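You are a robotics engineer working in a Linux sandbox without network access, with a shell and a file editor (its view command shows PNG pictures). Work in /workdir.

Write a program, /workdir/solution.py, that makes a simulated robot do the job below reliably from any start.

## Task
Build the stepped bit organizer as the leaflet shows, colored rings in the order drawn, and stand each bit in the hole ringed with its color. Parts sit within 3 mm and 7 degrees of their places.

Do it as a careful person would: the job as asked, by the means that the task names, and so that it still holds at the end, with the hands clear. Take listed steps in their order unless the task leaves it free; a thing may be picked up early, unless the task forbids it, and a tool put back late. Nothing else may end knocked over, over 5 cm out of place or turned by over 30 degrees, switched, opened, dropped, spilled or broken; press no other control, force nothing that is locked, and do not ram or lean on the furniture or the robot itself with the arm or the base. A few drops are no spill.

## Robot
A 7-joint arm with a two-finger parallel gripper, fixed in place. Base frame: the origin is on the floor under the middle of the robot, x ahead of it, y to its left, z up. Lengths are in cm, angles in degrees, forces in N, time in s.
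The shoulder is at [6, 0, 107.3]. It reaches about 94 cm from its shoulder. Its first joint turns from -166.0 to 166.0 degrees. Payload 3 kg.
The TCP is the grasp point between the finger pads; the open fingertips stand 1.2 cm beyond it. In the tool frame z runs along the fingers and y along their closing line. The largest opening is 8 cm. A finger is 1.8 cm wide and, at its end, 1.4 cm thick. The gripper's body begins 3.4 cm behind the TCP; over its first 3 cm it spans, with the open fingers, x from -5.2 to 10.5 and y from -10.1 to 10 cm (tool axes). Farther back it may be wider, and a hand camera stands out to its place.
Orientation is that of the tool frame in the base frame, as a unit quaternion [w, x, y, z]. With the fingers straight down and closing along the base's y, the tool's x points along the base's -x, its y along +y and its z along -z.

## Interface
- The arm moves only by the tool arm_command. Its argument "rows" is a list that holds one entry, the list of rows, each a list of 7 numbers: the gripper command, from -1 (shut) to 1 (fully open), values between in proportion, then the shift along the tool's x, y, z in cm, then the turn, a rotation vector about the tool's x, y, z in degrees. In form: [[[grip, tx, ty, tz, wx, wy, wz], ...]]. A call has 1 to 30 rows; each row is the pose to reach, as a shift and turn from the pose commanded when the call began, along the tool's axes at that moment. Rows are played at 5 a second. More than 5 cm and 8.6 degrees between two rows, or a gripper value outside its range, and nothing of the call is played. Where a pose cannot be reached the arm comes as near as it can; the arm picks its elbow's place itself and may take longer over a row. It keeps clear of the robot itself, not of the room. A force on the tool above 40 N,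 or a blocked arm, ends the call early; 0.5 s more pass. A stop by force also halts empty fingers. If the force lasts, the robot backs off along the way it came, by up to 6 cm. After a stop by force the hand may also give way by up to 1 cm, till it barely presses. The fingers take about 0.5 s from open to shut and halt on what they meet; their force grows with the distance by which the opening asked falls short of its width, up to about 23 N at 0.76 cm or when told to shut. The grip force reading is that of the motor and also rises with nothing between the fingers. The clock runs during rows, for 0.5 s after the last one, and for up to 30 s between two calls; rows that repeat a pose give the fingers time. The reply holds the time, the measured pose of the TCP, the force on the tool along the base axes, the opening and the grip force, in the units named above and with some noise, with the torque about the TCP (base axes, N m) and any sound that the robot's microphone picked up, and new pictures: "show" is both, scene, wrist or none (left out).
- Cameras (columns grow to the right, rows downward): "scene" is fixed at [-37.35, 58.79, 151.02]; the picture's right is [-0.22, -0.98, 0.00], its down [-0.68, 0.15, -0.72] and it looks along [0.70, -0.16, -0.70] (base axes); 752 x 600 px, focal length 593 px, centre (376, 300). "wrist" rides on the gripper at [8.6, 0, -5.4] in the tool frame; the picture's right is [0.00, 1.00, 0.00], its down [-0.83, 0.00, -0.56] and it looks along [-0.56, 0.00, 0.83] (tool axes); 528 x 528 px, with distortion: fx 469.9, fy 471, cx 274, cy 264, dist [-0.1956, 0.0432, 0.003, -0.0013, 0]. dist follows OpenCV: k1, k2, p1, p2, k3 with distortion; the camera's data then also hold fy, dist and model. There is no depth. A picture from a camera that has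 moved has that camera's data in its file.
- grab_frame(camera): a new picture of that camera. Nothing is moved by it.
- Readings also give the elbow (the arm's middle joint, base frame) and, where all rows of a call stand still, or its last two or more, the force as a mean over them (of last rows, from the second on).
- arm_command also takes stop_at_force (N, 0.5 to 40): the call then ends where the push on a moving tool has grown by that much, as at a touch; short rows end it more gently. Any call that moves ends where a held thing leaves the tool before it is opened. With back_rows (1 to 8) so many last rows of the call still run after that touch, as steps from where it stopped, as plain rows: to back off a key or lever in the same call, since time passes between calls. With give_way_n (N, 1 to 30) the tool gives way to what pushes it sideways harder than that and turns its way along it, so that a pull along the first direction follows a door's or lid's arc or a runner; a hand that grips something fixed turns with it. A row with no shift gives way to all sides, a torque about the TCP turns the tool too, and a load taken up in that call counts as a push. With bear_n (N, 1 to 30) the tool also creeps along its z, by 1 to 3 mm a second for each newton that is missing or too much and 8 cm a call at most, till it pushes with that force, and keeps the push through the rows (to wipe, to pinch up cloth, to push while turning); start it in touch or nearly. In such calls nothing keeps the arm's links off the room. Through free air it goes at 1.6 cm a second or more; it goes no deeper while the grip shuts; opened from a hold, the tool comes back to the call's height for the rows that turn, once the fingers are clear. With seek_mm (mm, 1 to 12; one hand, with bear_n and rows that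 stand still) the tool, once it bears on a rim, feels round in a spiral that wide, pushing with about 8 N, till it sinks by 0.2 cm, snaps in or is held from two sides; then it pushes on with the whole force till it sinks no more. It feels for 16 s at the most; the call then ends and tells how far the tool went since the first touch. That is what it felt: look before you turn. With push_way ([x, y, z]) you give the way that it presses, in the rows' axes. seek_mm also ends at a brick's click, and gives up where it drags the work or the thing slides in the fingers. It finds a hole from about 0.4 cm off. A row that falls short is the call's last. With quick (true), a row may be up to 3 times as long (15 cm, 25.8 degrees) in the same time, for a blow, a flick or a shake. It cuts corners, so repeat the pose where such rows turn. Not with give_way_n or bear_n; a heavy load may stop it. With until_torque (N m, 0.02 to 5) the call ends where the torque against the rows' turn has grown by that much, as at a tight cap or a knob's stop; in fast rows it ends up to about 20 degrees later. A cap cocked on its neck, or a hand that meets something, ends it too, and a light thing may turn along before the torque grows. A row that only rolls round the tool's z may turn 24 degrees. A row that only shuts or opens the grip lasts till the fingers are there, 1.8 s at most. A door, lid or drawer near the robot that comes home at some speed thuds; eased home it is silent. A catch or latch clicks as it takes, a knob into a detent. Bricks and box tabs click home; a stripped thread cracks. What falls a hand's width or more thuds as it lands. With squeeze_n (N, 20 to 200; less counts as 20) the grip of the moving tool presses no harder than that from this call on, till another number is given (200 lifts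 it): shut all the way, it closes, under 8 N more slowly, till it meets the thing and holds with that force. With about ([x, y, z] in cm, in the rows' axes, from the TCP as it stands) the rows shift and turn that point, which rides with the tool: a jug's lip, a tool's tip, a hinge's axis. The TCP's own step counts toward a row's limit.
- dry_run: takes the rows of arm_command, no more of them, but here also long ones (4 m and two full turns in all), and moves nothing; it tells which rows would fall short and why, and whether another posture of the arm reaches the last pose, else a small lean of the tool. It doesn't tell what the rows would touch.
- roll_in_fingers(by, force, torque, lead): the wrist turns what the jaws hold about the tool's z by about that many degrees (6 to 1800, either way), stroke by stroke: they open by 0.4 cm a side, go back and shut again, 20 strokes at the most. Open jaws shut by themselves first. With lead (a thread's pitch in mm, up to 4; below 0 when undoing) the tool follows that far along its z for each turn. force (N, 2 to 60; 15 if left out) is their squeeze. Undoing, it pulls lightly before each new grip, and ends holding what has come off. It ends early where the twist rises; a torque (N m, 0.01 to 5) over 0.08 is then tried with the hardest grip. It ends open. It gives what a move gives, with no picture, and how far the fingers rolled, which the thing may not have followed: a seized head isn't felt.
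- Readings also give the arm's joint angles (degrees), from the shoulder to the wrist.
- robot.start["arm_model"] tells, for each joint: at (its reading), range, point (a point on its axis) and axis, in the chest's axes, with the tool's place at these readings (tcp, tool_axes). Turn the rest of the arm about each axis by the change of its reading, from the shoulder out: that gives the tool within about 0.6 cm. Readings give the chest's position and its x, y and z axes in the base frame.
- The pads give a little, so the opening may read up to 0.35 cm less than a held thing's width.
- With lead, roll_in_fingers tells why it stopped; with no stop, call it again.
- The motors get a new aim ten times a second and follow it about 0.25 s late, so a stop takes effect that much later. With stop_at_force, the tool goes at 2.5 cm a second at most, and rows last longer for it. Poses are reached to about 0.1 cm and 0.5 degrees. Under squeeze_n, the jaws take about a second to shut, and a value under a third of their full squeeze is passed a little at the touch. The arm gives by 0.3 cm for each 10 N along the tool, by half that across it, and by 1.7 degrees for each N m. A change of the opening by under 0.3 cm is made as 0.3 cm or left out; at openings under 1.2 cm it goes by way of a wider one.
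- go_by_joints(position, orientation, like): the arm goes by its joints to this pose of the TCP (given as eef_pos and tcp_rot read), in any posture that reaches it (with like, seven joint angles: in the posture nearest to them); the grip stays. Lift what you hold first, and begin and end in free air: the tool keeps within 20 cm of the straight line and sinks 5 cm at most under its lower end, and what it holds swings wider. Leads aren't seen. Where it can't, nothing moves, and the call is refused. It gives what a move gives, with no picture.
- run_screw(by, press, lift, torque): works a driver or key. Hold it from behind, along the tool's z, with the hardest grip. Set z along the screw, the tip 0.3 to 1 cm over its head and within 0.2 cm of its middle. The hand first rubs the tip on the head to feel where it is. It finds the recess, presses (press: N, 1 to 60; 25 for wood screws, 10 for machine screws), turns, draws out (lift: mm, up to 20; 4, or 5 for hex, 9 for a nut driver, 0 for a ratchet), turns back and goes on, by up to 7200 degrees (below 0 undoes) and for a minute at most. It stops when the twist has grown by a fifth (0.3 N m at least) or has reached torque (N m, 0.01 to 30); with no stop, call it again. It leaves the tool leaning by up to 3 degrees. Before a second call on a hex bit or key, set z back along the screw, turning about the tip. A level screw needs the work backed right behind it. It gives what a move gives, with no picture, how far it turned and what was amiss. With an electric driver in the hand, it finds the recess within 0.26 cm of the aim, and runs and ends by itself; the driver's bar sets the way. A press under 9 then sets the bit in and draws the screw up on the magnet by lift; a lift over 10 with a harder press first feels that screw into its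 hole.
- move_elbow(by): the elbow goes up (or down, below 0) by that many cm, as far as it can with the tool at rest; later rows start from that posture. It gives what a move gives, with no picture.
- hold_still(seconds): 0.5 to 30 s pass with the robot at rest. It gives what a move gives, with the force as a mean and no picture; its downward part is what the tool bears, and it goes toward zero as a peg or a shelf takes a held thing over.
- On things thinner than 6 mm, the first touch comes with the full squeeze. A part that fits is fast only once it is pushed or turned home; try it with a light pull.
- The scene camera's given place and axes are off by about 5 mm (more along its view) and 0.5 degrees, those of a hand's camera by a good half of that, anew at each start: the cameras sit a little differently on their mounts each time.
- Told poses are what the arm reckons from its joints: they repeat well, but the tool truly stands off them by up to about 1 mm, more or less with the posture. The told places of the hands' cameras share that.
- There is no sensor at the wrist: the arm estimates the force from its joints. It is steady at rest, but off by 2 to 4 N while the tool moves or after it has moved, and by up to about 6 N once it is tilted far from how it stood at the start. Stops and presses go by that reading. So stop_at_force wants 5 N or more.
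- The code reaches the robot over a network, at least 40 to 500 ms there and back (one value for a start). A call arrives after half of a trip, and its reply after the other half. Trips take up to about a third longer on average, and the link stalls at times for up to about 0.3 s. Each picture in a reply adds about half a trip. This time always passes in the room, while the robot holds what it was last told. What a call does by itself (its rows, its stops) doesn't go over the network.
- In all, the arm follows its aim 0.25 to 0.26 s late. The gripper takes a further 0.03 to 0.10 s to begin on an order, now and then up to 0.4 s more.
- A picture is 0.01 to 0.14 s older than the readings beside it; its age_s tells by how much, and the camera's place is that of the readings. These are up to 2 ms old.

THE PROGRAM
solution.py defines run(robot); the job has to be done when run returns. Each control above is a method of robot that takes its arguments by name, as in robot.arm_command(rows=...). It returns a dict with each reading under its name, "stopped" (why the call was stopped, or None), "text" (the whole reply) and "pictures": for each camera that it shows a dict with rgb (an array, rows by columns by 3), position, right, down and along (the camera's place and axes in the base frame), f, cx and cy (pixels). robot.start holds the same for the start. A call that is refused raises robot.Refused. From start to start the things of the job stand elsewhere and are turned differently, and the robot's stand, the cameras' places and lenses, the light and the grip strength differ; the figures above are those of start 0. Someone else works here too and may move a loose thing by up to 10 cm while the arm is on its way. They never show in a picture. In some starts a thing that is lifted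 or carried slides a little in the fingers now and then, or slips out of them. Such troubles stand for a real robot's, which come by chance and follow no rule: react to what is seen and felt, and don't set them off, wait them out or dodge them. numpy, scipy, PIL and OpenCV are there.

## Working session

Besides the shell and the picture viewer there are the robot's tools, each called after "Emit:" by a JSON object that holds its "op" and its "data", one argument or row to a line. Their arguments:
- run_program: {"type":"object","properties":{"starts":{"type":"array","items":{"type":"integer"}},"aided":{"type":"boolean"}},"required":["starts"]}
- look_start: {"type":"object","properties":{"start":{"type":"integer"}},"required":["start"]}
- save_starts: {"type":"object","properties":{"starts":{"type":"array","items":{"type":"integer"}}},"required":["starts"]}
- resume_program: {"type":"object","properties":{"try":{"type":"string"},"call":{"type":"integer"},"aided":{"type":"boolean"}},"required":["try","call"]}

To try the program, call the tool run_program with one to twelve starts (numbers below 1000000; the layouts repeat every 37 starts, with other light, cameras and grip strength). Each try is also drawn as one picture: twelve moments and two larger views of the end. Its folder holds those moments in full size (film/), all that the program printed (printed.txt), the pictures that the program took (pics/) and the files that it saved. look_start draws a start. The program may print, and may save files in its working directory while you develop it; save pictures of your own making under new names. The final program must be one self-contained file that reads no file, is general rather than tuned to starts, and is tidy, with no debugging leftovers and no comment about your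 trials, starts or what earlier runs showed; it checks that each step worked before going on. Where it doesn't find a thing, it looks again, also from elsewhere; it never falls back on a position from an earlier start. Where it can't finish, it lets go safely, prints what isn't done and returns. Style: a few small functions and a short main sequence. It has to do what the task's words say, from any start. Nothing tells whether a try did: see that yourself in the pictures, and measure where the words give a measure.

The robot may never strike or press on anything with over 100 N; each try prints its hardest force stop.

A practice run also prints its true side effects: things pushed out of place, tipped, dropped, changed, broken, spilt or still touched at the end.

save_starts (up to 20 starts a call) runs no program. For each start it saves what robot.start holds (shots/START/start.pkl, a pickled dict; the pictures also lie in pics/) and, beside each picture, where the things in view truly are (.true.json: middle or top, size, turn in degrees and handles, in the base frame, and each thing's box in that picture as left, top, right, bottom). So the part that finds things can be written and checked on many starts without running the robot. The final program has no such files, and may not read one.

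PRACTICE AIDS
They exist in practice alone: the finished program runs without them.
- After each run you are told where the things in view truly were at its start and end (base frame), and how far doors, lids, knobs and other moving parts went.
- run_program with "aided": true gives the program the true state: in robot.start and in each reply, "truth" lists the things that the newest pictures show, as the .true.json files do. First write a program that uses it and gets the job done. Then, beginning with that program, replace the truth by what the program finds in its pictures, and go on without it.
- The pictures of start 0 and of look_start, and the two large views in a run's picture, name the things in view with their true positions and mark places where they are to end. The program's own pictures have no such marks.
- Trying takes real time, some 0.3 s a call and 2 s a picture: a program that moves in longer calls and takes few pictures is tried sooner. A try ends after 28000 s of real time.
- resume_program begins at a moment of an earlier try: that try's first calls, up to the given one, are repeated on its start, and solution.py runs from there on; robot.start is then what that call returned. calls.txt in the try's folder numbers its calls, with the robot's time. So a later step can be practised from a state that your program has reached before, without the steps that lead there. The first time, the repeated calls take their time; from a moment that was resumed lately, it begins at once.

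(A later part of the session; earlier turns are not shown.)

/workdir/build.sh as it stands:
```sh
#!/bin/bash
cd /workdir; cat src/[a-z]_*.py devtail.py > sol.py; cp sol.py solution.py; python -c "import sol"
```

```bash
cd /workdir && cat src/c_vision.py
```

```text
# ----------------------------------------------------------------------------------------- vision

class View:
    """One picture, with the pose of its camera and what the hand hides in it."""

    def __init__(self, picture):
        self.light = (picture["rgb"].astype(np.float32) / 255) ** 2.2
        self.size = np.array(self.light.shape[1::-1])
        self.focal = np.array([picture["f"], picture.get("fy", picture["f"])])
        self.centre = np.array([picture["cx"], picture["cy"]])
        self.lens = picture.get("dist", np.zeros(5))
        axes = np.array([picture["right"], picture["down"], picture["along"]]).T
        self.pose = shift(*picture["position"])
        self.pose[:3, :3] = Rotation.from_matrix(axes).as_matrix()
        self.hand, self.fingers = None, []

    def mount_on(self, hand_position, mount, gap):
        """Takes the hand's turn from the camera's finer reading, then puts the camera on its true mount."""
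        self.hand = self.pose @ inv(CAMERA_MOUNT)
        self.hand[:3, 3] = hand_position
        self.pose = self.hand @ mount
        self.fingers = [solid.moved(self.hand @ pose) for pose in finger_poses(gap) for solid in FINGER]
        return self

    def pixels(self, local):
        """Where points of the camera's frame appear."""
        flat = np.clip(local[..., :2] / np.maximum(local[..., 2:], 1e-3), -1.2, 1.2)
        k1, k2, p1, p2, k3 = self.lens
        square = (flat ** 2).sum(-1, keepdims=True)
        gain = 1 + square * (k1 + square * (k2 + square * k3)) + 2 * flat @ [[p2], [p1]]
        return (flat * gain + square * [p2, p1]) * self.focal + self.centre

    def project(self, points):
        return self.pixels(apply(inv(self.pose), points))

    def shows(self, points, others=(), margin=0.05):
        pixels = self.project(points)
        shown = ((pixels > 5) & (pixels < self.size - 6)).all(1)
        for solid in [*others, *self.fingers]:
            shown &= ~solid.hides(points, self.pose[:3, 3], margin)
        return shown

    @staticmethod
    def read(image, pixels):
        rows = pixels.astype(np.float32).reshape(len(pixels), -1, 2)
        values = cv2.remap(image, rows, None, cv2.INTER_LINEAR, borderMode=cv2.BORDER_REPLICATE)
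        return values.reshape(pixels.shape[:-1] + image.shape[2:])

    @cached_property
    def tones(self):
        return np.log(cv2.GaussianBlur(self.light, (0, 0), 1.2) + 0.003)

    @cached_property
    def colours(self):
        return self.tones @ np.float32([[0, 1, 0], [1, -1, -1], [0, 0, 1]])

    def colour_at(self, points, others=()):
        """The median colour of the points, or None where most of them are hidden."""
        shown = self.shows(points, others, margin=-0.02)
        if shown.mean() > 0.5:
            return np.median(self.read(self.colours, self.project(points[shown])), axis=0)

    @cached_property
    def edge_maps(self):
        """How clear an edge is at each pixel, for eight directions of its normal."""
        dy, dx = np.gradient(self.tones, axis=(0, 1))
        slopes = np.array([norm(dx * np.cos(a) + dy * np.sin(a), axis=2) for a in np.arange(8) * np.pi / 8])
        slopes = np.maximum(slopes - np.roll(slopes, 4, axis=0), 0)
        return np.array([cv2.GaussianBlur(s ** 2 / (s ** 2 + 0.08 ** 2), (0, 0), 1.0) for s in slopes])

    def edge_offsets(self, pixels, normals, reach):
        """The distance along each normal to the best edge within reach, and a weight for it."""
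        across, along = np.arange(-reach - 3, reach + 3.1, 0.5), np.arange(-2, 3)
        grid = (pixels[:, None, None] + across[:, None, None] * normals[:, None, None]
                + along[:, None] * (normals[:, ::-1] * (1, -1))[:, None, None])
        profiles = self.read(self.light, grid).mean(2)
        slope = norm(gaussian_filter1d(profiles, 1.6, axis=1, order=1), axis=2)
        slope /= profiles.mean((1, 2))[:, None] + 0.005
        peaks = (slope >= np.roll(slope, 1, 1)) & (slope > np.roll(slope, -1, 1)) & (np.abs(across) <= reach)
        best = np.argmax(slope * peaks * np.exp(-(across / reach) ** 2), axis=1)
        rows = np.arange(len(best))
        before, top, after = (slope[rows, (best + k) % len(across)] for k in (-1, 0, 1))
        offsets = across[best] + 0.25 * (before - after) / np.minimum(before - 2 * top + after, -1e-9)
        weights = peaks[rows, best] * top ** 2 / (top ** 2 + 0.05 ** 2)
        return np.clip(offsets, -reach, reach), weights


class Trace:
    """The visible edge points of a (shape, pose) piece in a view, and how they move with the unknowns.
    seat(view, x) takes points from the base frame, where the piece is expected, to the camera's."""

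    def __init__(self, piece, view, seat, x, others):
        (shape, pose), local = piece, seat(view, x)
        points, tangents = shape.outline(inv(local @ pose)[:3, 3])
        points, tangents = apply(pose, points), tangents @ pose[:3, :3].T
        shown = view.shows(apply(view.pose @ local, points), others)
        points, tangents = points[shown], tangents[shown]
        self.view, self.pixels = view, view.pixels(apply(local, points))
        ahead = view.pixels(apply(local, points + 0.01 * tangents)) - self.pixels
        self.normals = ahead[:, ::-1] * (1, -1) / (norm(ahead, axis=1)[:, None] + 1e-12)
        self.motion = np.array([view.pixels(apply(seat(view, x + 1e-3 * unit), points)) - self.pixels
                                for unit in np.eye(len(x))]) / 1e-3

    def clarity(self, changes):
        """The summed clarity of the picture's edges under the trace, for many changes of the unknowns."""
        moved = np.clip(np.rint(self.pixels + np.tensordot(changes, self.motion, 1)), 0, self.view.size - 1)
        columns, rows = np.moveaxis(moved.astype(int), -1, 0)
        direction = np.rint(np.arctan2(self.normals[:, 1], self.normals[:, 0]) * 8 / np.pi).astype(int) % 8
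        return self.view.edge_maps[direction, rows, columns].sum(1)

    def misses(self, reach):
        offsets, weights = self.view.edge_offsets(self.pixels, self.normals, reach)
        return np.c_[(self.motion * self.normals).sum(2).T, offsets, weights]


def vote(traces, spread):
    """Draws changes of the unknowns at random and closes in on the one that covers most edges."""
    random, count = np.random.default_rng(0), sum(len(trace.pixels) for trace in traces)
    changes = np.zeros((1, len(spread)))
    for scale, keep in ((1, 60), (0.35, 30), (0.15, 10), (0.06, 1)):
        changes = np.r_[changes, np.resize(changes, (2000, len(spread)))
                        + scale * spread * random.normal(size=(2000, len(spread)))]
        score = sum(trace.clarity(changes) for trace in traces) / count
        changes = changes[np.argsort(0.002 * ((changes / spread) ** 2).sum(1) - score)[:keep]]
    return changes[0]


def align(pieces, views, seat, spread, others=(), wide=True):
    """The unknowns, of the given prior spread, that lay the edges of the (shape, pose) pieces on those
    of the pictures, and the share of their visible edges that the pictures then confirm."""
    spread = np.array(spread, float)
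    x = np.zeros(len(spread))
    screens = [[*others, *solids_of(pieces[:k] + pieces[k + 1:])] for k in range(len(pieces))]
    for reach in [None, 5, 3, 2, 2] if wide else [3, 2]:
        traces = [Trace(piece, view, seat, x, screen) for view in views for piece, screen in zip(pieces, screens)]
        traces = [trace for trace in traces if len(trace.pixels)]
        if sum(len(trace.pixels) for trace in traces) < 12:
            return 0 * x, 0.0
        if reach is None:
            x = vote(traces, spread)
            continue
        table = np.vstack([trace.misses(reach) for trace in traces])
        slopes, offsets, weights, change = table[:, :-2], table[:, -2], table[:, -1], 0 * x
        for _ in range(8):
            trust = 0.2 * weights / (1 + ((offsets - slopes @ change) / (0.25 * reach)) ** 2)
            change = np.linalg.solve(slopes.T * trust @ slopes + np.diag(spread ** -2),
                                     slopes.T @ (trust * offsets) - x / spread ** 2)
        x = x + change
    return x, np.mean(weights * (np.abs(offsets - slopes @ change) < 0.8))


def fit_together(pieces, views, spread, pivot, others=(), wide=True):
    """The motion that brings the pieces to where they are seen; the spread is along and about the pivot."""
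    back = inv(pivot)
    x, support = align(pieces, views, lambda view, x: inv(view.pose) @ pivot @ from_vector(x) @ back,
                       spread, others, wide)
    return pivot @ from_vector(x) @ back, support


def fit(shape, pose, views, spread, others=(), pivot=None, wide=True):
    motion, support = fit_together([(shape, pose)], views, spread, pose if pivot is None else pivot, others, wide)
    return motion @ pose, support


def colour_distance(difference, colour):
    """How far a colour against the wood is from the named one; glare makes that paler or deeper."""
    seen, named = difference * (0.4, 1, 1), np.multiply(COLOURS[colour], (0.4, 1, 1))
    return norm(seen - np.multiply.outer(np.clip(seen @ named / (named @ named + 1e-9), 0.8, 1.6), named), axis=-1)


def colours_agree(part, pose, views, others):
    """How well the part's visible patches have their colours, from 0 to 1; plain wood proves less."""
    scores, solids = [], part.shape.at(pose) + others
    for view, (colour, patch, wood) in product(views, part.swatches(pose)):
        normal, sight = np.cross(*(patch[[3, 6]] - patch[0])), view.pose[:3, 3] - patch[0]
        patch, wood = view.colour_at(patch, others), view.colour_at(wood, solids)
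        if patch is not None and wood is not None and normal @ sight > 0.3 * norm(normal) * norm(sight):
            scores.append((np.exp(-(colour_distance(patch - wood, colour) / 0.8) ** 4), 1 + 3 * (colour != "wood")))
    if not scores:
        return 0.85
    values, weights = np.transpose(scores)
    return np.average(values, weights=weights) * (1.0 if weights.max() > 1 else 0.85)


def plan_grid(half, step):
    """Level points round the origin, as rows along y and columns along x."""
    x, y = np.meshgrid(*(step * np.arange(-int(h / step), int(h / step) + 1) for h in half))
    return np.dstack([x, y, 0 * x])


def match(view, image, middle, radius, step, pattern, angles, others=()):
    """The level poses at which pattern(pose) matches the image as seen from above, the best first."""
    points = apply(middle, plan_grid((radius, radius), step))
    plan = View.read(image, view.project(points))
    hidden = ~view.shows(points.reshape(-1, 3), others).reshape(points.shape[:2])
    if hidden.all():
        return []
    plan[hidden] = np.median(plan[~hidden], axis=0)
    plan += np.random.default_rng(0).normal(0, 0.03, plan.shape).astype(np.float32)
    centre, found = len(plan) // 2, []
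    for angle in angles:
        turned = cv2.warpAffine(plan, cv2.getRotationMatrix2D((centre, centre), float(angle), 1), plan.shape[:2],
                                borderMode=cv2.BORDER_REPLICATE)
        template = pattern(middle @ turn(z=angle)).astype(np.float32)
        scores = cv2.matchTemplate(turned, template, cv2.TM_CCOEFF_NORMED)
        for _ in range(3):
            _, score, _, corner = cv2.minMaxLoc(scores)
            x, y = step * (np.array(corner) + np.array(template.shape[1::-1]) // 2 - centre)
            found.append((score, middle @ turn(z=angle) @ shift(x, y)))
            cv2.circle(scores, corner, min(template.shape[:2]) // 2, 0, -1)
    return [pose for score, pose in sorted(found, key=lambda entry: -entry[0]) if score > 0.33]


def spot_station(view):
    """The station's rough pose, from the pattern of the green mat with the base and the block on it."""
    points = plan_grid((46, 22), 1.0) + (0, -1, MAT_Z - 0.1)
    flat, raised = points.reshape(-1, 3), points.reshape(-1, 3) + (0, 0, 1)
    covered = np.min([solid.distance(raised) for solid in BASE.solids + BLOCK.at(BLOCK_PLACE)], axis=0) < 0
    pattern = ((MAT.distance(flat) < 0) & ~covered).reshape(points.shape[:2])
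    green = view.tones @ np.float32([-0.5, 1, -0.5])
    green = np.clip(green - np.median(green), 0, 0.4)
    found = match(view, green, shift(45, 10, BASE_HEIGHT - 1), 110, 1.0, lambda _: pattern, np.arange(-180, 30, 1.5))
    return found[0] @ shift(0, 1, 1) if found else None


def spot_part(part, attitude, view, ground, others):
    """Rough poses of the part, lying in that attitude somewhere round the given pose of the ground."""
    resting = part.grounded(attitude)
    size = np.ptp(apply(resting, part.shape.skin), axis=0)
    step, resting = 0.12 + max(size) / 150, shift(z=-size[2] / 2) @ resting
    points = plan_grid(size[:2] / 2 + 0.5 + size[2] / 3, step)

    def pattern(pose):
        eye = apply(inv(pose @ resting), view.pose[:3, 3])
        behind = apply(inv(resting), points.reshape(-1, 3)) * 2 - eye
        colours = np.tile(np.mean([COLOURS["mat"], COLOURS["bench"]], axis=0), (len(behind), 1))
        for colour, solid in [("wood", solid) for solid in part.shape.solids] + list(part.rings) * int(eye[2] > 0):
            colours[solid.hides(behind, eye, 0)] = COLOURS[colour]
        return cv2.GaussianBlur(colours.reshape(points.shape), (0, 0), 1.0)

    kept = []
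    for pose in match(view, view.colours, ground @ shift(z=size[2] / 2), 120 * step, step, pattern,
                      np.arange(0, 360, 75 / max(size)), others):
        if len(kept) < 2 and not any(near(pose, other, 2.5, 15) for other in kept):
            kept.append(pose)
    return [pose @ resting for pose in kept]


def spot_heads(colour, views, point, mat, others):
    """Points round the given one at which the views agree on a blob of that colour, the best first.
    The points on the mat give the white balance."""
    level = plan_grid((14, 14), 0.35).reshape(-1, 3) + (*point[:2], BASE_HEIGHT)
    points = np.vstack([level + (0, 0, z) for z in np.arange(BENCH_Z + 0.6, 9.5, 0.4)])
    scores = []
    for view in views:
        shown = mat[view.shows(mat, others)]
        wood = np.median(view.read(view.colours, view.project(shown)), axis=0) - COLOURS["mat"] if len(shown) else 0
        alike = np.exp(-(colour_distance(view.colours - wood, colour) / 0.5) ** 2).astype(np.float32)
        blobs = np.maximum(cv2.GaussianBlur(alike, (0, 0), 5) - cv2.GaussianBlur(alike, (0, 0), 18), 0)
        scores.append(view.read(blobs, view.project(points).reshape(-1, len(level), 2)).ravel() * view.shows(points))
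    scores = sum(one * other for one, other in combinations(scores, 2))
    heads = []
    for head in points[np.argsort(-scores)[:min((scores > 0.05).sum(), 1500)]]:
        if all(norm(head - other) > 2 for other in heads) and 0.1 < clearance(head[None], others) < 2.6:
            heads.append(head)
    return heads[:6]


def confirm(part, guess, views, spread, others):
    """How well the pictures confirm the part at about the guessed pose, from 0 to 1, and its fitted pose."""
    pose, support = fit(part.shape, guess, views, spread, others, guess @ shift(*part.shape.skin.mean(0)))
    return support * colours_agree(part, pose, views, others), pose
```

```bash
cd /workdir && cat src/d_arm.py src/e_job.py
```

```text
# -------------------------------------------------------------------------------------------- arm

class Setback(Exception):
    """A step has not worked."""


class Blocked(Setback):
    """A part is not found, or cannot be taken as it lies."""


class Arm:
    """The robot's arm. Rows count from the pose last commanded, so that pose is kept as the aim."""

    def __init__(self, robot):
        self.robot, self.reply = robot, robot.start
        self.aim, self.opening, self.mount = self.pose, 8.0, CAMERA_MOUNT
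        self.shoulder = np.add(robot.start["chest position"], robot.start["arm_model"]["point"][1])

    @property
    def pose(self):
        pose = shift(*self.reply["eef_pos"])
        pose[:3, :3] = Rotation.from_quat(np.roll(self.reply["tcp_rot"], -1)).as_matrix()
        return pose

    @property
    def gap(self):
        return self.reply["finger_gap"]

    @property
    def is_empty(self):
        return self.gap < 0.1

    @property
    def sag(self):
        """How far the elbow stands to the side of the upright plane through the shoulder and the wrist."""
        across = turn(z=self.outward(apply(self.pose, (0, 0, -20.7))))[:3, 1]
        return abs(across @ (self.reply["elbow"] - self.shoulder))

    def outward(self, point):
        return bearing(point - self.shoulder)

    def twist(self, pose):
        """About the last joint's angle at that pose."""
        return wrap(self.outward(pose[:3, 3]) - bearing(pose[:3, 1]) + 135) - 45

    def stretch(self, pose):
        """About how far the wrist is from the shoulder at that pose."""
        flange = apply(pose, (0, 0, -20.7)) - self.shoulder
        along = flange @ pose[:3, 2]
        return np.hypot(along, np.sqrt(flange @ flange - along ** 2) - 8.8)

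    def may_reach(self, pose):
        return 22 < self.stretch(pose) < 71.2 and -196 < self.twist(pose) < 106

    def raised(self, pose, height):
        """The pose at that height at least, drawn in towards the shoulder as far as the reach demands."""
        inward = turn(z=self.outward(pose[:3, 3]))[:3, 0] * -0.5
        poses = (shift(*k * inward[:2], max(height - pose[2, 3], 0)) @ pose for k in range(20))
        return next(filter(self.may_reach, poses), shift(z=max(height - pose[2, 3], 0)) @ pose)

    def line(self, start, end, step=3.0, angle=7.0):
        """Poses along a straight move, with the hand turning the way that its last joint allows."""
        spin = wrap(self.outward(end[:3, 3]) - self.outward(start[:3, 3])) + self.twist(start) - self.twist(end)
        tilt, way = to_vector(inv(turn(z=spin) @ start) @ end)[3:], end[:3, 3] - start[:3, 3]
        count = int(max(norm(way) / step, (abs(spin) + norm(tilt)) / angle)) + 1
        poses = [turn(z=share * spin) @ start @ turn(*share * tilt) for share in np.arange(1, count + 1) / count]
        for i, pose in enumerate(poses):
            pose[:3, 3] = start[:3, 3] + way * (i + 1) / count
        return poses

    def row(self, pose, opening):
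        return [float(np.clip(opening / 4 - 1, -1, 1)), *to_vector(inv(self.aim) @ pose).tolist()]

    def reaches(self, waypoints):
        legs = [self.line(start, end, 15, 36) for start, end in zip([self.aim, *waypoints], waypoints)]
        rows = np.array([self.row(pose, self.opening) for leg in legs for pose in leg])
        for before, rotation in zip(rows[:, 4:], rows[1:, 4:]):
            other_way = rotation * (1 - 360 / (norm(rotation) + 1e-9))
            if norm(other_way - before) < norm(rotation - before):
                rotation[:] = other_way
        return "would fall short" not in self.robot.dry_run(rows=[rows.tolist()])

    def play(self, poses, **options):
        """Runs through the poses and tells why they were stopped, if they were."""
        for first in range(0, len(poses), 22):
            batch = poses[first:first + 22]
            self.reply = self.robot.arm_command(rows=[[self.row(pose, self.opening) for pose in batch]], **options)
            self.aim = batch[-1]
            if self.reply["stopped"] or not near(self.aim, self.pose, 1.0, 3):
                self.aim = shift(*(self.pose - self.aim)[:3, 3]) @ self.aim
                if not near(self.aim, self.pose, 1.0, 0.7):
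                    self.aim = self.pose
                return self.reply["stopped"] or "the arm fell short"

    def move(self, *waypoints, step=3.0):
        legs = [self.line(start, end, step) for start, end in zip([self.aim, *waypoints], waypoints)]
        if reason := self.play([pose for leg in legs for pose in leg + leg[-1:] * (len(leg) > 1)]):
            raise Setback(reason)

    def feel(self, pose, force):
        """Moves gently towards the pose, as far as nothing pushes back with that force."""
        self.play(self.line(self.aim, pose, 0.4), stop_at_force=force)

    def wiggle(self, centre, radius):
        """Presses lightly, circles and twists about the centre, so that a part on a rim finds its way in."""
        poses = []
        for i in range(1, 22):
            size = min(i / 10, 1) * (i < 20)
            step = turn(z=75 * i) @ shift(size * radius, 0, -0.14) @ turn(z=size * 0.5 * np.sin(1.9 * i) - 75 * i)
            poses.append(centre @ step @ inv(centre) @ self.aim)
        self.play(poses, stop_at_force=14)

    def grip(self, *openings, **options):
        self.reply = self.robot.arm_command(rows=[[self.row(self.aim, opening) for opening in openings]], **options)
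        self.opening = openings[-1]
        if options or self.reply["stopped"]:
            self.aim = self.pose

    def lift_elbow(self):
        """Over many moves the elbow creeps to one side, which costs reach."""
        if self.sag > 9:
            before = self.reply
            with suppress(self.robot.Refused):
                self.reply = self.robot.move_elbow(by=40)
            note("ELBOW", before["joint angles"], self.reply["joint angles"], self.sag, inv(self.aim) @ self.pose)

    def look(self):
        """A picture from the hand, once it has settled; the pose read then also corrects the aim."""
        self.reply = self.robot.arm_command(rows=[[self.row(self.aim, self.opening)] * 2], show="wrist")
        view = View(self.reply["pictures"]["wrist"]).mount_on(self.reply["eef_pos"], self.mount, self.gap)
        share = 0.3 if near(self.aim, view.hand, 0.2, 0.7) else 1.0
        self.aim = self.aim @ from_vector(share * to_vector(inv(self.aim) @ view.hand))
        return view

    def viewpoints(self, point, distance, side, elevation):
        """Poses from which the camera faces the point, lower and lower; side counts from straight outward."""
        for angle in range(elevation, 29, -4):
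            camera = turn(z=self.outward(point) + side + 90) @ turn(x=90 + angle) @ shift(z=-distance)
            yield shift(*point) @ camera @ inv(self.mount)


# -------------------------------------------------------------------------------------- the bench

class Job:
    """The arm, the poses of the station, the base and the block, the leaflet's steps, and what is held."""

    def __init__(self, robot):
        self.arm = Arm(robot)
        self.station = self.base = self.block = self.held = self.hold = None
        self.sides = [Side("left side", -1), Side("right side", 1)]
        self.rails = [Rail(name, step) for step, name in enumerate(LEAFLET)]
        rows = [[Bit(colour, rail) for colour in ring_places(rail.name)] for rail in self.rails[::-1]]
        self.steps = [self.sides, *([rail] for rail in self.rails), *rows]
        self.bits, self.parts = sum(rows, []), sum(self.steps, [])

    def set_station(self, pose):
        self.station, self.base, self.block = pose, pose, pose @ BLOCK_PLACE
        for side in self.sides:
            side.pose = pose @ side.parking

    @property
    def is_end_on(self):
        """Whether a bit is held so that its head hides its shank, and its tilt cannot be seen."""
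        return isinstance(self.held, Bit) and lean(self.hold) < 128

    def at(self, x, y, z=0.0):
        return apply(self.station, (x, y, z))

    def solids(self, *but):
        """The base, the block and the located parts, except those of the named shapes."""
        pieces = [(BASE, self.base), (BLOCK, self.block)] + [(part.shape, part.pose) for part in self.parts]
        return solids_of((shape, pose) for shape, pose in pieces if pose is not None and shape not in but)

    def obstacles(self, *but):
        return self.solids(*but) + [solid.moved(self.station) for solid in FURNITURE]

    def is_free(self, socket):
        return all(part.pose is None or norm((part.pose - socket)[:3, 3]) > 1 for part in self.parts)

    def frame(self):
        """The base and the sides and rails that are built on it, each as its shape and pose."""
        return [(BASE, self.base)] + [(part.shape, part.pose) for part in self.sides + self.rails if part.done]

    def goal(self, part):
        if isinstance(part, Bit):
            return Place(part.rail.pose @ part.hole, part.entry, [(part.rail.shape, part.rail.pose)])
        return Place(self.base @ part.goal, part.entry, self.frame())

    def move_base(self, pose):
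        """Notes that the base has shifted on the mat, along with all that is built on it."""
        self.base = shift(*pose[:2, 3], self.base[2, 3]) @ turn(z=bearing(pose[:, 0]))
        for part in self.parts:
            if part.done:
                part.pose = self.base @ part.goal

    def move_block(self, pose):
        """Notes that the block has shifted on the mat, along with the bits in it."""
        for bit in self.in_block():
            bit.pose = pose @ inv(self.block) @ bit.pose
        self.block = pose

    def in_block(self):
        block = BLOCK.at(self.block)
        return [bit for bit in self.bits if bit.pose is not None and clearance(bit.pose[None, :3, 3], block) < 0]

    def rests(self, part):
        """Free places where the part can be set down to be taken anew, in groups from the best to the worst."""
        loose = self.solids(part.shape, BLOCK)
        loose += [rod(4, (-20, 5)).moved(shift(*other.lost[:3, 3])) for other in self.parts
                  if other.pose is None and other.lost is not None and other is not part]
        groups = [[Place(self.station @ spot @ part.grounded(attitude)) for spot in part.rest_spots]
                  for attitude in part.attitudes]
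        if isinstance(part, Bit):
            groups.insert(0, [Place(self.block @ hole, HOLE_DEPTH, [(BLOCK, self.block)]) for hole in BLOCK_HOLES])
        return [[place for place in group if is_clear(apply(place.pose, part.shape.skin), loose, 1.5)]
                for group in groups]

    def travel(self, pose, lead=0.0):
        """Goes up, across and down to the pose, no higher than the hand, its load and the lead call for."""
        arm, obstacles = self.arm, self.obstacles() + [HEADROOM.moved(self.station)]
        load = [apply(self.hold, self.held.shape.skin)] if self.held else []
        skin = np.vstack([BODY_SKIN, finger_skin(max(arm.gap, arm.opening)), *load])
        for height in min(arm.aim[2, 3], pose[2, 3] + lead) + np.arange(0, 40, 1.0):
            start, end = arm.raised(arm.aim, height), arm.raised(pose, max(height, pose[2, 3] + lead))
            if all(is_clear(apply(p, skin), obstacles, 1.4) for p in [start, *arm.line(start, end, 2)]):
                return arm.move(start, end, pose, step=2.5 if self.held else 4.0)
        raise Setback("there is no free way")

    def look_at(self, point, distance, side=0, elevation=58):
        arm, obstacles = self.arm, self.obstacles()
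        arm.lift_elbow()
        for farther, share in product((0, 6, 12), (1, 0.6, 0.3, 0)):
            for pose in arm.viewpoints(point, distance + farther, side * share, elevation):
                skin = apply(pose, np.vstack([BODY_SKIN, finger_skin(8)]))
                if arm.may_reach(pose) and is_clear(skin, obstacles, 2.5) and arm.reaches([pose]):
                    self.travel(pose)
                    return arm.look()
        raise Setback("there is no viewpoint")


# ---------------------------------------------------------------------------------------- finding

def station_sightings(arm):
    """Rough poses of the station: from the scene camera, then from the hand, raised and swung round."""
    arm.move(shift(z=max(108 - arm.aim[2, 3], 0)) @ arm.aim)
    yield spot_station(View(arm.robot.start["pictures"]["scene"]))
    for direction in (30, -20, 80, -70):
        arm.move(shift(*arm.shoulder) @ turn(z=direction) @ shift(38, 0, 20) @ FINGERS_DOWN)
        yield spot_station(View(arm.robot.grab_frame(camera="scene")["pictures"]["scene"]))
        yield spot_station(arm.look())


def find_station(job):
    """Locates the station by its base, and gives the view that has confirmed it."""
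    for rough in station_sightings(job.arm):
        if rough is not None:
            job.set_station(rough)
            view = job.look_at(job.at(0, -2), 44)
            pose, support = fit(BASE, rough, [view], (1.5, 1.5, 0.4, 0.3, 0.3, 1.5))
            if support > 0.6:
                job.set_station(pose)
                return view
    raise Setback("the base is not found")


def calibrate(job, overview):
    """Finds the hand camera's true mount along with the base's pose, from views all round the base."""
    views = [overview] + [job.look_at(job.at(x, 0), distance, side)
                          for x, distance, side in ((6, 27, 85), (10, 21, 0), (-6, 27, -85), (-10, 21, 0))]
    station, mount = job.station, job.arm.mount
    pieces, others = [(BASE, station)], job.solids(BASE)
    corners = apply(station, [(x, y, 0) for x in (-10, 10) for y in (-7, 7)])
    motions = [fit_together(pieces, [view], (0.6, 0.6, 0.5, 0.4, 0.4, 0.5), station, others)[0] for view in views]
    seen = np.array([view.project(apply(motion, corners)) for view, motion in zip(views, motions)])
    level = shift(*station[:2, 3], BASE_HEIGHT) @ turn(z=bearing(station[:, 0]))
    spread = np.array([1, 1, 0.04, 0.02, 0.02, 1, 0.4, 0.4, 0.5, 0.4, 0.4, 0.4])

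    def seat(view, x):
        return inv(view.hand @ mount @ from_vector(x[6:])) @ level @ from_vector(x[:6]) @ inv(station)

    def misses(x):
        return np.r_[np.ravel([view.pixels(apply(seat(view, x), corners)) for view in views] - seen), x / spread]

    x = least_squares(misses, np.zeros(12), loss="soft_l1").x
    change, support = align(pieces, views, lambda view, change: seat(view, x + change), spread / 2, others, False)
    note("calibrate", x + change, support)
    if support < 0.6:
        raise Setback("the hand camera could not be calibrated")
    job.set_station(level @ from_vector((x + change)[:6]))
    job.arm.mount = mount @ from_vector((x + change)[6:])


def track(job, pieces, views):
    """Where the first of the pieces, a slab, now stands on the mat; the other pieces go with it."""
    others, best, found = job.solids(*dict(pieces)), 0.45, None
    for x, y in sorted(product(range(-9, 10, 3), repeat=2), key=norm):
        moved = [(shape, shift(x, y) @ pose) for shape, pose in pieces]
        motion, support = fit_together(moved, views, (1, 1, 0.01, 0.01, 0.01, 3), moved[0][1], others)
        if support > best:
            best, found = support, motion @ moved[0][1]
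        if best > 0.68:
            break
    if found is None:
        raise Setback("it is not found")
    note("track", inv(pieces[0][1]) @ found, best)
    return found


def survey_block(job):
    """Measures the block; the heads' colours tell which hole holds each of the bits not yet seen."""
    views = [job.look_at(apply(job.block, (0, 0, 2)), 34, side, 66) for side in (0, 50)]
    job.move_block(track(job, [(BLOCK, job.block)], views))
    bits = [bit for bit in job.bits if bit.pose is None and bit.lost is None]
    holes = [job.block @ hole for hole in BLOCK_HOLES if job.is_free(job.block @ hole)]
    woods = [view.colour_at(apply(job.block, plan_grid((7, 10), 1).reshape(-1, 3))) for view in views]
    distances = np.zeros((len(bits), len(holes)))
    for (view, wood), (i, bit), (k, hole) in product(zip(views, woods), enumerate(bits), enumerate(holes)):
        head = view.colour_at(apply(hole, bit.crown))
        distances[i, k] += 0.5 if head is None or wood is None else colour_distance(head - wood, bit.colour) / 2
    for i, k in zip(*linear_sum_assignment(distances ** 2)):
        note("bit", bits[i].colour, k, distances[i, k])
        if distances[i, k] < 0.8:
            bits[i].pose = holes[k]


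def survey_base(job):
    """Measures the base with what is built on it, and gives the views."""
    views = [job.look_at(apply(job.base, (0, 0, 4)), 36, side, 62) for side in (-35, 35)]
    job.move_base(track(job, job.frame(), views))
    return views


def sockets(job, part):
    """The poses in which the part stands in one of the free holes or slots that take it."""
    if isinstance(part, Bit):
        poses = [job.block @ hole for hole in BLOCK_HOLES]
        poses += [job.goal(bit).pose for bit in job.bits if bit.rail.done]
    else:
        poses = [job.base @ part.goal] + ([job.station @ part.parking] if isinstance(part, Side) else [])
    return list(filter(job.is_free, poses))


def guesses(job, part, views, point):
    """Groups of rough poses of the part round the point, the likelier ones first."""
    yield [pose for pose in sockets(job, part) if norm(pose[:2, 3] - point[:2]) < 8]
    if isinstance(part, Bit):
        mat = apply(job.station, plan_grid((38, 14), 1.0).reshape(-1, 3) + (0, -5, MAT_Z + 0.2))
        for head in spot_heads(part.colour, views, point, mat, job.obstacles()):
            yield [shift(*head) @ attitude @ shift(z=-HEAD_MIDDLE) for attitude in part.lies]
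    else:
        ground, others = shift(*point[:2], BASE_HEIGHT + part.level), job.solids()
        for attitude in part.lies:
            yield [guess for view in views for guess in spot_part(part, attitude, view, ground, others)]


def plausible(job, part, pose):
    """Whether the part would there stand in a socket, or else rest on something without cutting into it."""
    if any(near(pose, socket, 1.5, 15) for socket in sockets(job, part)):
        return True
    points = np.vstack([part.shape.skin] + [solid.pose[:3, 3] for solid in part.shape.solids])
    return abs(clearance(apply(pose, points), job.obstacles())) < 0.5


def locate(job, part, views, point):
    """Gives the part the plausible pose round the point that the views confirm best, if there is one."""
    others, best, found = job.solids(), part.proof, None
    for group in guesses(job, part, views, point):
        for guess in group:
            score, pose = confirm(part, guess, views, part.wide_spread, others)
            if score > best and plausible(job, part, pose):
                best, found = score, pose
        if best > 1.3 * part.proof:
            break
    part.pose = found
    note("locate", part.name, best, None if part.pose is None else inv(job.station) @ part.pose)


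def search(job, part):
    """Looks where the part was last seen, then all over the bench; other lost parts are noted on the way."""
    points = [job.at(x, y, MAT_Z) for x, y in ((-36, -3), (-12, -6), (12, -6), (34, -3), (-52, 8), (52, 0))]
    if part.lost is not None:
        last = np.r_[part.lost[:2, 3], points[0][2]]
        points = [last] + sorted(points, key=lambda point: norm(point - last))
    job.arm.opening = 8
    for point in points:
        views = [job.look_at(point, part.sight, side, 64) for side in part.sides]
        for other in [part] + [rail for rail in job.rails if isinstance(part, Rail) and rail is not part]:
            if other.pose is None:
                locate(job, other, views, point)
        if part.pose is not None:
            return
    raise Blocked("it is not found")


def inspect(job, part, views):
    """Measures the part anew; it counts as lost if it is not about where it was."""
    spread = np.r_[norm(part.pose[:3, :3].T * part.spread[:3], axis=1), part.spread[3:]]
    score, pose = confirm(part, part.pose, views, spread, job.solids(part.shape) + [MAT.moved(job.station)])
    note("inspect", part.name, score, inv(part.pose) @ pose)
    if score < part.proof - 0.17:
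        part.lose(part.pose)
        raise Setback("it is not where it was")
    part.pose = part.settled(pose)


def seated(job, part):
    goal = job.goal(part).pose
    return part.miss(part.pose, goal).max() < 0.3 and lean(inv(goal) @ part.pose) < 6
```

```bash
cd /workdir && cat src/f_plan.py; cat devtail.py
```

```text
# --------------------------------------------------------------------------------------- planning

# A grip, the fingers' opening for it, the part's pose as it is taken, and where and how it is put.
Plan = namedtuple("Plan", "grip opening source place")

STANDOFF = shift(z=-5.5)


def awkwardness(job, hand):
    """Prefers a hand that points down, faces the leaflet and has not far to go, on an arm that is bent."""
    facing = wrap(bearing(hand[:3, 1]) - bearing(job.station[:3, 0]) - 180)
    way = abs(job.arm.twist(hand) - job.arm.twist(job.arm.aim)) / 800 + norm((hand - job.arm.aim)[:3, 3]) / 50
    return (180 - lean(hand)) / 30 + abs(facing) / 150 + way + max(job.arm.stretch(hand) - 70, 0) / 2


def stances(job, hand_on_part, poses, spins):
    """The part's poses, of the given ones in all spins, at which the hand may be put on it; the best first."""
    found = []
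    for (k, pose), spin in product(enumerate(poses), spins):
        hand = pose @ spin @ hand_on_part
        if hand[2, 2] < -0.3 and job.arm.may_reach(hand):
            found.append((awkwardness(job, hand), k, pose @ spin))
    return sorted(found, key=lambda entry: entry[0])


def free_opening(hand, openings, obstacles, own, margin):
    """The first of the openings with which the hand gets to that pose without a touch, if there is one."""
    way = [hand @ shift(z=-back) for back in (0, 1.5, 3.5, 5.5)]
    for opening in openings:
        if all(is_clear(apply(pose, finger_skin(opening)), obstacles, margin) for pose in way):
            return opening if all(is_clear(apply(pose, BODY_SKIN), obstacles + own, 0.35) for pose in way) else None


def berths(job, part, grip, places):
    """The places in which the part can be put with that grip, each in the part's best spin first."""
    obstacles = job.obstacles(part.shape)
    for _, k, pose in stances(job, grip.settled, [place.pose for place in places], part.spins):
        if free_opening(pose @ grip.settled, [grip.width + 0.7], obstacles, part.shape.at(pose), 0.1):
            yield places[k]._replace(pose=pose)


def plans(job, part, places, grips):
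    """Ways to take the part and put it in one of the places, the cheapest first."""
    obstacles, ranked = job.obstacles(part.shape), []
    for grip in grips:
        if sources := stances(job, grip.pose, [part.pose], part.spins[:1] if grip.is_makeshift else part.spins):
            if targets := [(0,)] if grip.is_makeshift else stances(job, grip.pose, [place.pose for place in places], part.spins):
                ranked.append((grip.cost + sources[0][0] + targets[0][0], grip, sources))
    for spares, margin in (((1.4, 0.8), 0.14), ((0.8, 0.4, 0.2), 0.05)):
        for _, grip, sources in sorted(ranked, key=lambda entry: entry[0]):
            for _, _, pose in sources:
                openings = np.add(grip.width, spares)
                if opening := free_opening(pose @ grip.pose, openings, obstacles, part.shape.at(pose), margin):
                    for place in islice(berths(job, part, grip, places), 1):
                        yield Plan(grip, opening, pose, place)
                    break


def choose_plan(job, part, options):
    """The first plan that the arm can follow, for groups of places each with the grips that suit them."""
    for places, grips in options:
        for plan in islice(plans(job, part, places, grips), 10):
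            pick, put = plan.source @ plan.grip.pose, plan.place.pose @ plan.grip.settled
            if job.arm.reaches([pick @ STANDOFF, pick, shift(z=4) @ pick, shift(z=4) @ put, put]):
                return plan
    raise Blocked("no grip reaches it")


def choose_place(job, groups):
    """The first of the places that can be reached with the part as it lies in the fingers now."""
    grip = Grip(inv(job.hold), job.arm.gap, 0)
    for places in groups:
        for place in islice(berths(job, job.held, grip, places), 6):
            if job.arm.reaches([shift(z=4) @ place.pose @ grip.pose, place.pose @ grip.pose]):
                return place
    raise Setback("it cannot be put anywhere as it is held")


# --------------------------------------------------------------------------------------- handling

def lift(job, pose):
    """Lifts the part just gripped; one that pokes under something is first drawn out along its axis."""
    arm, skin = job.arm, apply(pose, job.held.shape.skin)
    if not all(is_clear(skin + (0, 0, height), job.solids(), -0.1) for height in (2, 3.5)):
        arm.feel(shift(*2.5 * pose[:3, 2]) @ arm.aim, 8)
    arm.move(shift(z=3.2) @ arm.aim, step=0.8)
    if arm.is_empty:
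        raise Setback("the fingers have missed it")


def take(job, part, options):
    """Goes over the part, measures it from there, grips it and lifts it. Tells where it is to go."""
    arm = job.arm
    arm.lift_elbow()
    plan = choose_plan(job, part, options)
    for _ in range(3):
        standoff, arm.opening = plan.source @ plan.grip.pose @ STANDOFF, plan.opening
        job.travel(standoff)
        inspect(job, part, [arm.look()])
        plan = choose_plan(job, part, [([plan.place], [plan.grip]), *options])
        if near(plan.source @ plan.grip.pose @ STANDOFF, standoff, 1.2, 6):
            break
    else:
        raise Setback("it is not seen the same way twice")
    pick = plan.source @ plan.grip.pose
    note("take", part.name, inv(job.station) @ pick, plan.opening, plan.grip.cost, inv(job.station) @ plan.place.pose)
    arm.opening = plan.opening
    arm.move(pick @ shift(z=-3.2), step=1.0)
    arm.feel(pick, 10)
    part.lose(part.pose)
    if not near(arm.pose, pick, 0.3, 2):
        raise Setback("the fingers met something")
    arm.grip(min(plan.grip.width + 0.1, plan.opening - 0.3), 0, 0, **{"give_way_n": 8} if plan.grip.is_makeshift else {})
    job.held, job.hold = part, inv(plan.grip.settled)
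    lift(job, plan.source)
    if not plan.grip.is_makeshift:
        measure_hold(job, arm.look())
    if near(job.hold @ plan.grip.settled, np.eye(4), 0.3, 3):
        return plan.place
    return choose_place(job, [[plan.place], *job.rests(part)])


def measure_hold(job, view):
    """Measures how the part lies in the fingers; a slide has to show clearly to be believed."""
    part, expected, others = job.held, view.hand @ job.hold, job.solids()
    if job.arm.is_empty:
        raise Setback("it has slipped out of the fingers")
    spreads = np.array([(0.04, 0.04, 0.02, 0.5, 1, 0.3), (0.08, 0.05, 0.3, 0.7, 2.5, 0.5), (0.5, 0.1, 0.7, 5, 7, 2)])
    if job.is_end_on:
        spreads *= (1, 1, 1, 0.3, 0.1, 1)
    pose, support = fit(part.shape, expected, [view], spreads[0], others, view.hand, False)
    for spread in spreads[1:]:
        if support < 0.9:
            slid, better = fit(part.shape, expected, [view], spread, others, view.hand)
            if better > support + 0.05 + spread[0] / 5:
                pose, support = slid, better
    note("hold", inv(view.hand) @ pose @ inv(job.hold), support, job.arm.gap)
    if support < 0.3:
        raise Setback("it does not lie in the fingers as it should")
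    job.hold = inv(view.hand) @ pose
    return pose


def measure_place(job, place, view):
    """Where this picture shows the place to be, by its marks."""
    others = job.solids(*dict(place.marks)) + job.held.shape.at(view.hand @ job.hold)
    motion, support = fit_together(place.marks, [view], (0.15, 0.15, 0.04, 0.05, 0.05, 0.3), place.pose, others)
    if support < 0.8:
        shifted, better = fit_together(place.marks, [view], (0.7, 0.7, 0.04, 0.05, 0.05, 2), place.pose, others)
        if better > support + 0.1:
            motion, support = shifted, better
    note("place", inv(place.pose) @ motion @ place.pose, support)
    if support < 0.35:
        raise Setback("its place is not where it was")
    return motion @ place.pose


def line_up(job, place):
    """Brings the held part just over its place, and tells where the pictures show that place."""
    arm, part, target = job.arm, job.held, place.pose
    over = shift(z=place.entry + part.hover)
    in_sight = isinstance(part, Bit) and not job.is_end_on
    if not in_sight:
        job.travel(over @ target @ inv(job.hold) @ part.aside)
        view = arm.look()
        measure_hold(job, view)
        target = measure_place(job, place, view)
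    job.travel(over @ target @ inv(job.hold), lead=1.5)
    for _ in range(3):
        view = arm.look()
        pose = measure_hold(job, view)
        if in_sight:
            target = measure_place(job, place, view)
        miss = part.miss(pose, over @ target)
        note("line up", inv(over @ target) @ pose, miss)
        if miss[:2].max() > part.play / 2 or miss[2] > 0.2:
            arm.move(over @ target @ inv(pose) @ arm.aim)
        if miss[:2].max() < 2 * part.play and miss[2] < 0.3:
            break
    return target


def insert(job, place):
    """Lowers the held part into its place and lets go once it is seen to be down."""
    arm, part = job.arm, job.held
    for offset in (0, 0) if job.is_end_on else (0, 0, 1, -1, 2, -2):
        target = line_up(job, place)
        above = shift(*offset * part.play * turn(z=bearing(arm.aim[:, 0]))[:3, 0]) @ arm.aim
        bottom = shift(z=-place.entry - part.hover - 0.3) @ above
        if offset:
            arm.move(above)
        arm.feel(bottom, 6)
        note("touch", inv(target) @ arm.pose @ job.hold)
        if part.miss(arm.pose @ job.hold, target)[2] > 0.3:
            arm.wiggle(target, 1.6 * part.play)
            arm.feel(shift(z=bottom[2, 3] - arm.aim[2, 3]) @ arm.aim, 7)
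        pose = measure_hold(job, arm.look())
        note("down", inv(target) @ pose, arm.reply["ft_force"])
        if part.miss(pose, target)[2] < 0.3:
            if place.marks[0][0] is not BLOCK:
                job.move_base(target @ inv(place.pose) @ job.base)
            return release(job, target)
        arm.move(shift(z=above[2, 3] - arm.aim[2, 3] + 0.5) @ arm.aim, step=0.8)
    raise Setback("it does not go in")


def release(job, pose):
    arm = job.arm
    job.held.pose, job.held = pose, None
    arm.grip(arm.gap + 0.8, arm.gap + 0.8)
    arm.move(arm.aim @ STANDOFF, step=1.5)


def lay_down(job, depth):
    """Lowers the held part until it touches what is under it, and lets go; it may then tip or roll."""
    part = job.held
    job.arm.feel(shift(z=-depth) @ job.arm.aim, 6)
    release(job, job.arm.pose @ job.hold)
    part.lose(part.pose)


def put(job, place):
    if place.entry:
        return insert(job, place)
    job.travel(shift(z=2) @ place.pose @ inv(job.hold))
    lay_down(job, 3.5)


def free_hand(job):
    """Backs the hand off after a setback; what it still holds goes to the best rest that can be managed."""
    arm, part = job.arm, job.held
    for passed_over in range(job.is_end_on, 3):
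        arm.look()
        if not job.held or arm.is_empty:
            break
        with suppress(Setback):
            arm.move(shift(z=2) @ arm.aim, step=0.8)
            return put(job, choose_place(job, job.rests(part)[passed_over:]))
    if job.held and not arm.is_empty:
        return lay_down(job, 25)
    if job.held:
        job.held = None
        part.lose(arm.pose @ job.hold)
    if arm.aim[2, 3] < BASE_HEIGHT + 7 or not is_clear(apply(arm.aim, finger_skin(arm.gap)), job.obstacles(), 1.5):
        arm.move(arm.aim @ STANDOFF, step=1.5)


# -------------------------------------------------------------------------------------- the job

def install(job, part):
    """Takes the part to its goal and checks that it sits there, or else to a rest for a better grip."""
    if part.pose is None:
        search(job, part)
    if not seated(job, part):
        stands = isinstance(part, Bit) and lean(part.pose) < 5
        makeshifts = [] if stands else list(part.makeshifts(job.station))
        options = [(places, part.grips if places[0].entry else part.grips + makeshifts)
                   for places in [[job.goal(part)], *job.rests(part)] if places]
        put(job, take(job, part, options))
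        if part.pose is None:
            return
        inspect(job, part, [job.arm.look()])
    note("seated?", inv(job.goal(part).pose) @ part.pose)
    if seated(job, part):
        part.pose, part.done = job.goal(part).pose, True


def make_room(job, part):
    """Moves the bit that is most in the hand's way to the part to a hole of the block farther off."""
    def distance(pose):
        return norm(pose[:2, 3] - middle[:2] + 2 * turn(z=job.arm.outward(middle))[:2, 0])

    middle = apply(part.pose, part.shape.skin.mean(0))
    for bit in sorted(job.in_block(), key=lambda bit: distance(bit.pose)):
        holes = [place for place in job.rests(bit)[0] if distance(place.pose) > max(distance(bit.pose) + 2, 8)]
        if bit is not part and holes and distance(bit.pose) < 12:
            put(job, take(job, bit, [(holes, bit.grips)]))
            return
    raise Blocked("no bit can be moved out of its way")


def review(job):
    """Looks over the organizer; a part that is not seen to sit in its place counts as not done."""
    job.arm.opening = 8
    views = survey_base(job)
    for part in job.parts:
        if part.done and (attempt(job, inspect, part, views) or not seated(job, part)):
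            part.done = False


def attempt(job, step, *arguments):
    """Runs a step. If it meets a setback, this frees the hand and gives the setback."""
    try:
        step(job, *arguments)
    except (Setback, job.arm.robot.Refused) as setback:
        name = " ".join([step.__name__] + [part.name for part in arguments[:1]])
        print(f"{name}: {setback}")
        note("SETBACK", name, str(setback), job.station is not None and inv(job.station) @ job.arm.pose)
        if step is not free_hand and job.station is not None and attempt(job, free_hand):
            attempt(job, free_hand)
        return setback


def prepare(job):
    calibrate(job, find_station(job))
    survey_block(job)


def complete(job, part, insist):
    """Tries the part again and again, unless it proves out of reach and no room can be made for the hand."""
    for count in range(6):
        setback = not part.done and attempt(job, install, part)
        if isinstance(setback, Blocked):
            if not insist or part.pose is None or attempt(job, make_room, part):
                return
        elif setback and count % 2:
            attempt(job, survey_base)
            attempt(job, survey_block)


def build(job):
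    """Goes through the leaflet's steps in their order; within a step, what is left over is tried again."""
    for parts in job.steps:
        for insist, part in product((False, True), parts):
            complete(job, part, insist)
        if not all(part.done or part in job.bits for part in parts):
            return


def withdraw(job):
    job.arm.move(job.arm.raised(job.arm.aim, BASE_HEIGHT + 20))


def run(robot):
    job = Job(robot)
    if not all(attempt(job, prepare) for _ in range(3)):
        attempt(job, search, job.rails[0])
        build(job)
        attempt(job, review)
        build(job)
    attempt(job, withdraw)
    missing = [part.name for part in job.parts if not part.done]
    print("Not done: " + ", ".join(missing) if missing else "The organizer is built and filled.")


# ===== development only =====
import pickle as _pickle, time as _time, traceback as _tb
np.set_printoptions(precision=2, suppress=True, linewidth=200)
_LOG, _VIEWS, _JOB = [], [], []
def _fmt(a):
    if isinstance(a, np.ndarray) and a.shape == (4, 4): return str(to_vector(a).round(2))
    if isinstance(a, (float, np.floating)): return f"{a:.2f}"
    return str(a)
def note(*a):
    t = _JOB[0].arm.reply.get("time_s", 0) if _JOB else 0
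    if a and a[0] in ("take", "SETBACK") and _JOB: a = (*a, "J", np.round(_JOB[0].arm.reply["joint angles"]).astype(int), "sag", _JOB[0].arm.sag)
    _LOG.append(f"{t:.0f}s v{len(_VIEWS)-1} " + " ".join(_fmt(x) for x in a))
    if _JOB: open("notes.txt", "a").write(_LOG[-1] + "\n")
_look = Arm.look
def _look2(self):
    v = _look(self); j = _JOB[0]
    _VIEWS.append(dict(pic=self.reply["pictures"]["wrist"], eef=self.reply["eef_pos"], gap=self.gap, mount=self.mount, t=self.reply["time_s"],
                       station=j.station, held=j.held and j.held.name, hold=j.hold, poses={p.name: p.pose for p in j.parts}, truth=self.reply.get("truth")))
    return v
Arm.look = _look2
_play = Arm.play
def _play2(self, poses, **o):
    r = _play(self, poses, **o)
    if r and not o: note("STOP", r, self.reply["ft_force"])
    return r
Arm.play = _play2
_grip = Arm.grip
def _grip2(self, *a, **o):
    before = self.pose; _grip(self, *a, **o)
    if o or self.reply["stopped"]: note("GRIP", self.reply["stopped"], inv(before) @ self.pose, self.reply["ft_force"], self.gap)
Arm.grip = _grip2
_init = Job.__init__
def _init2(self, robot):
    _init(self, robot); _JOB[:] = [self]
Job.__init__ = _init2
_run = run
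def run(robot):
    t = _time.process_time(); _LOG.clear(); _VIEWS.clear()
    try:
        _run(robot)
    except Exception:
        note("CRASH", _tb.format_exc()); print(_tb.format_exc()[-600:])
    note("cpu", _time.process_time() - t)
    for v in _VIEWS:
        v["pic"] = dict(v["pic"], rgb=cv2.imencode(".jpg", v["pic"]["rgb"], [cv2.IMWRITE_JPEG_QUALITY, 97, cv2.IMWRITE_JPEG_SAMPLING_FACTOR, cv2.IMWRITE_JPEG_SAMPLING_FACTOR_444])[1])
    _pickle.dump(_VIEWS, open("views.pkl", "wb"))
```

```bash
cd /workdir && ./build.sh && cp -r src tmp/src_v6
```

```text
(no output)
```

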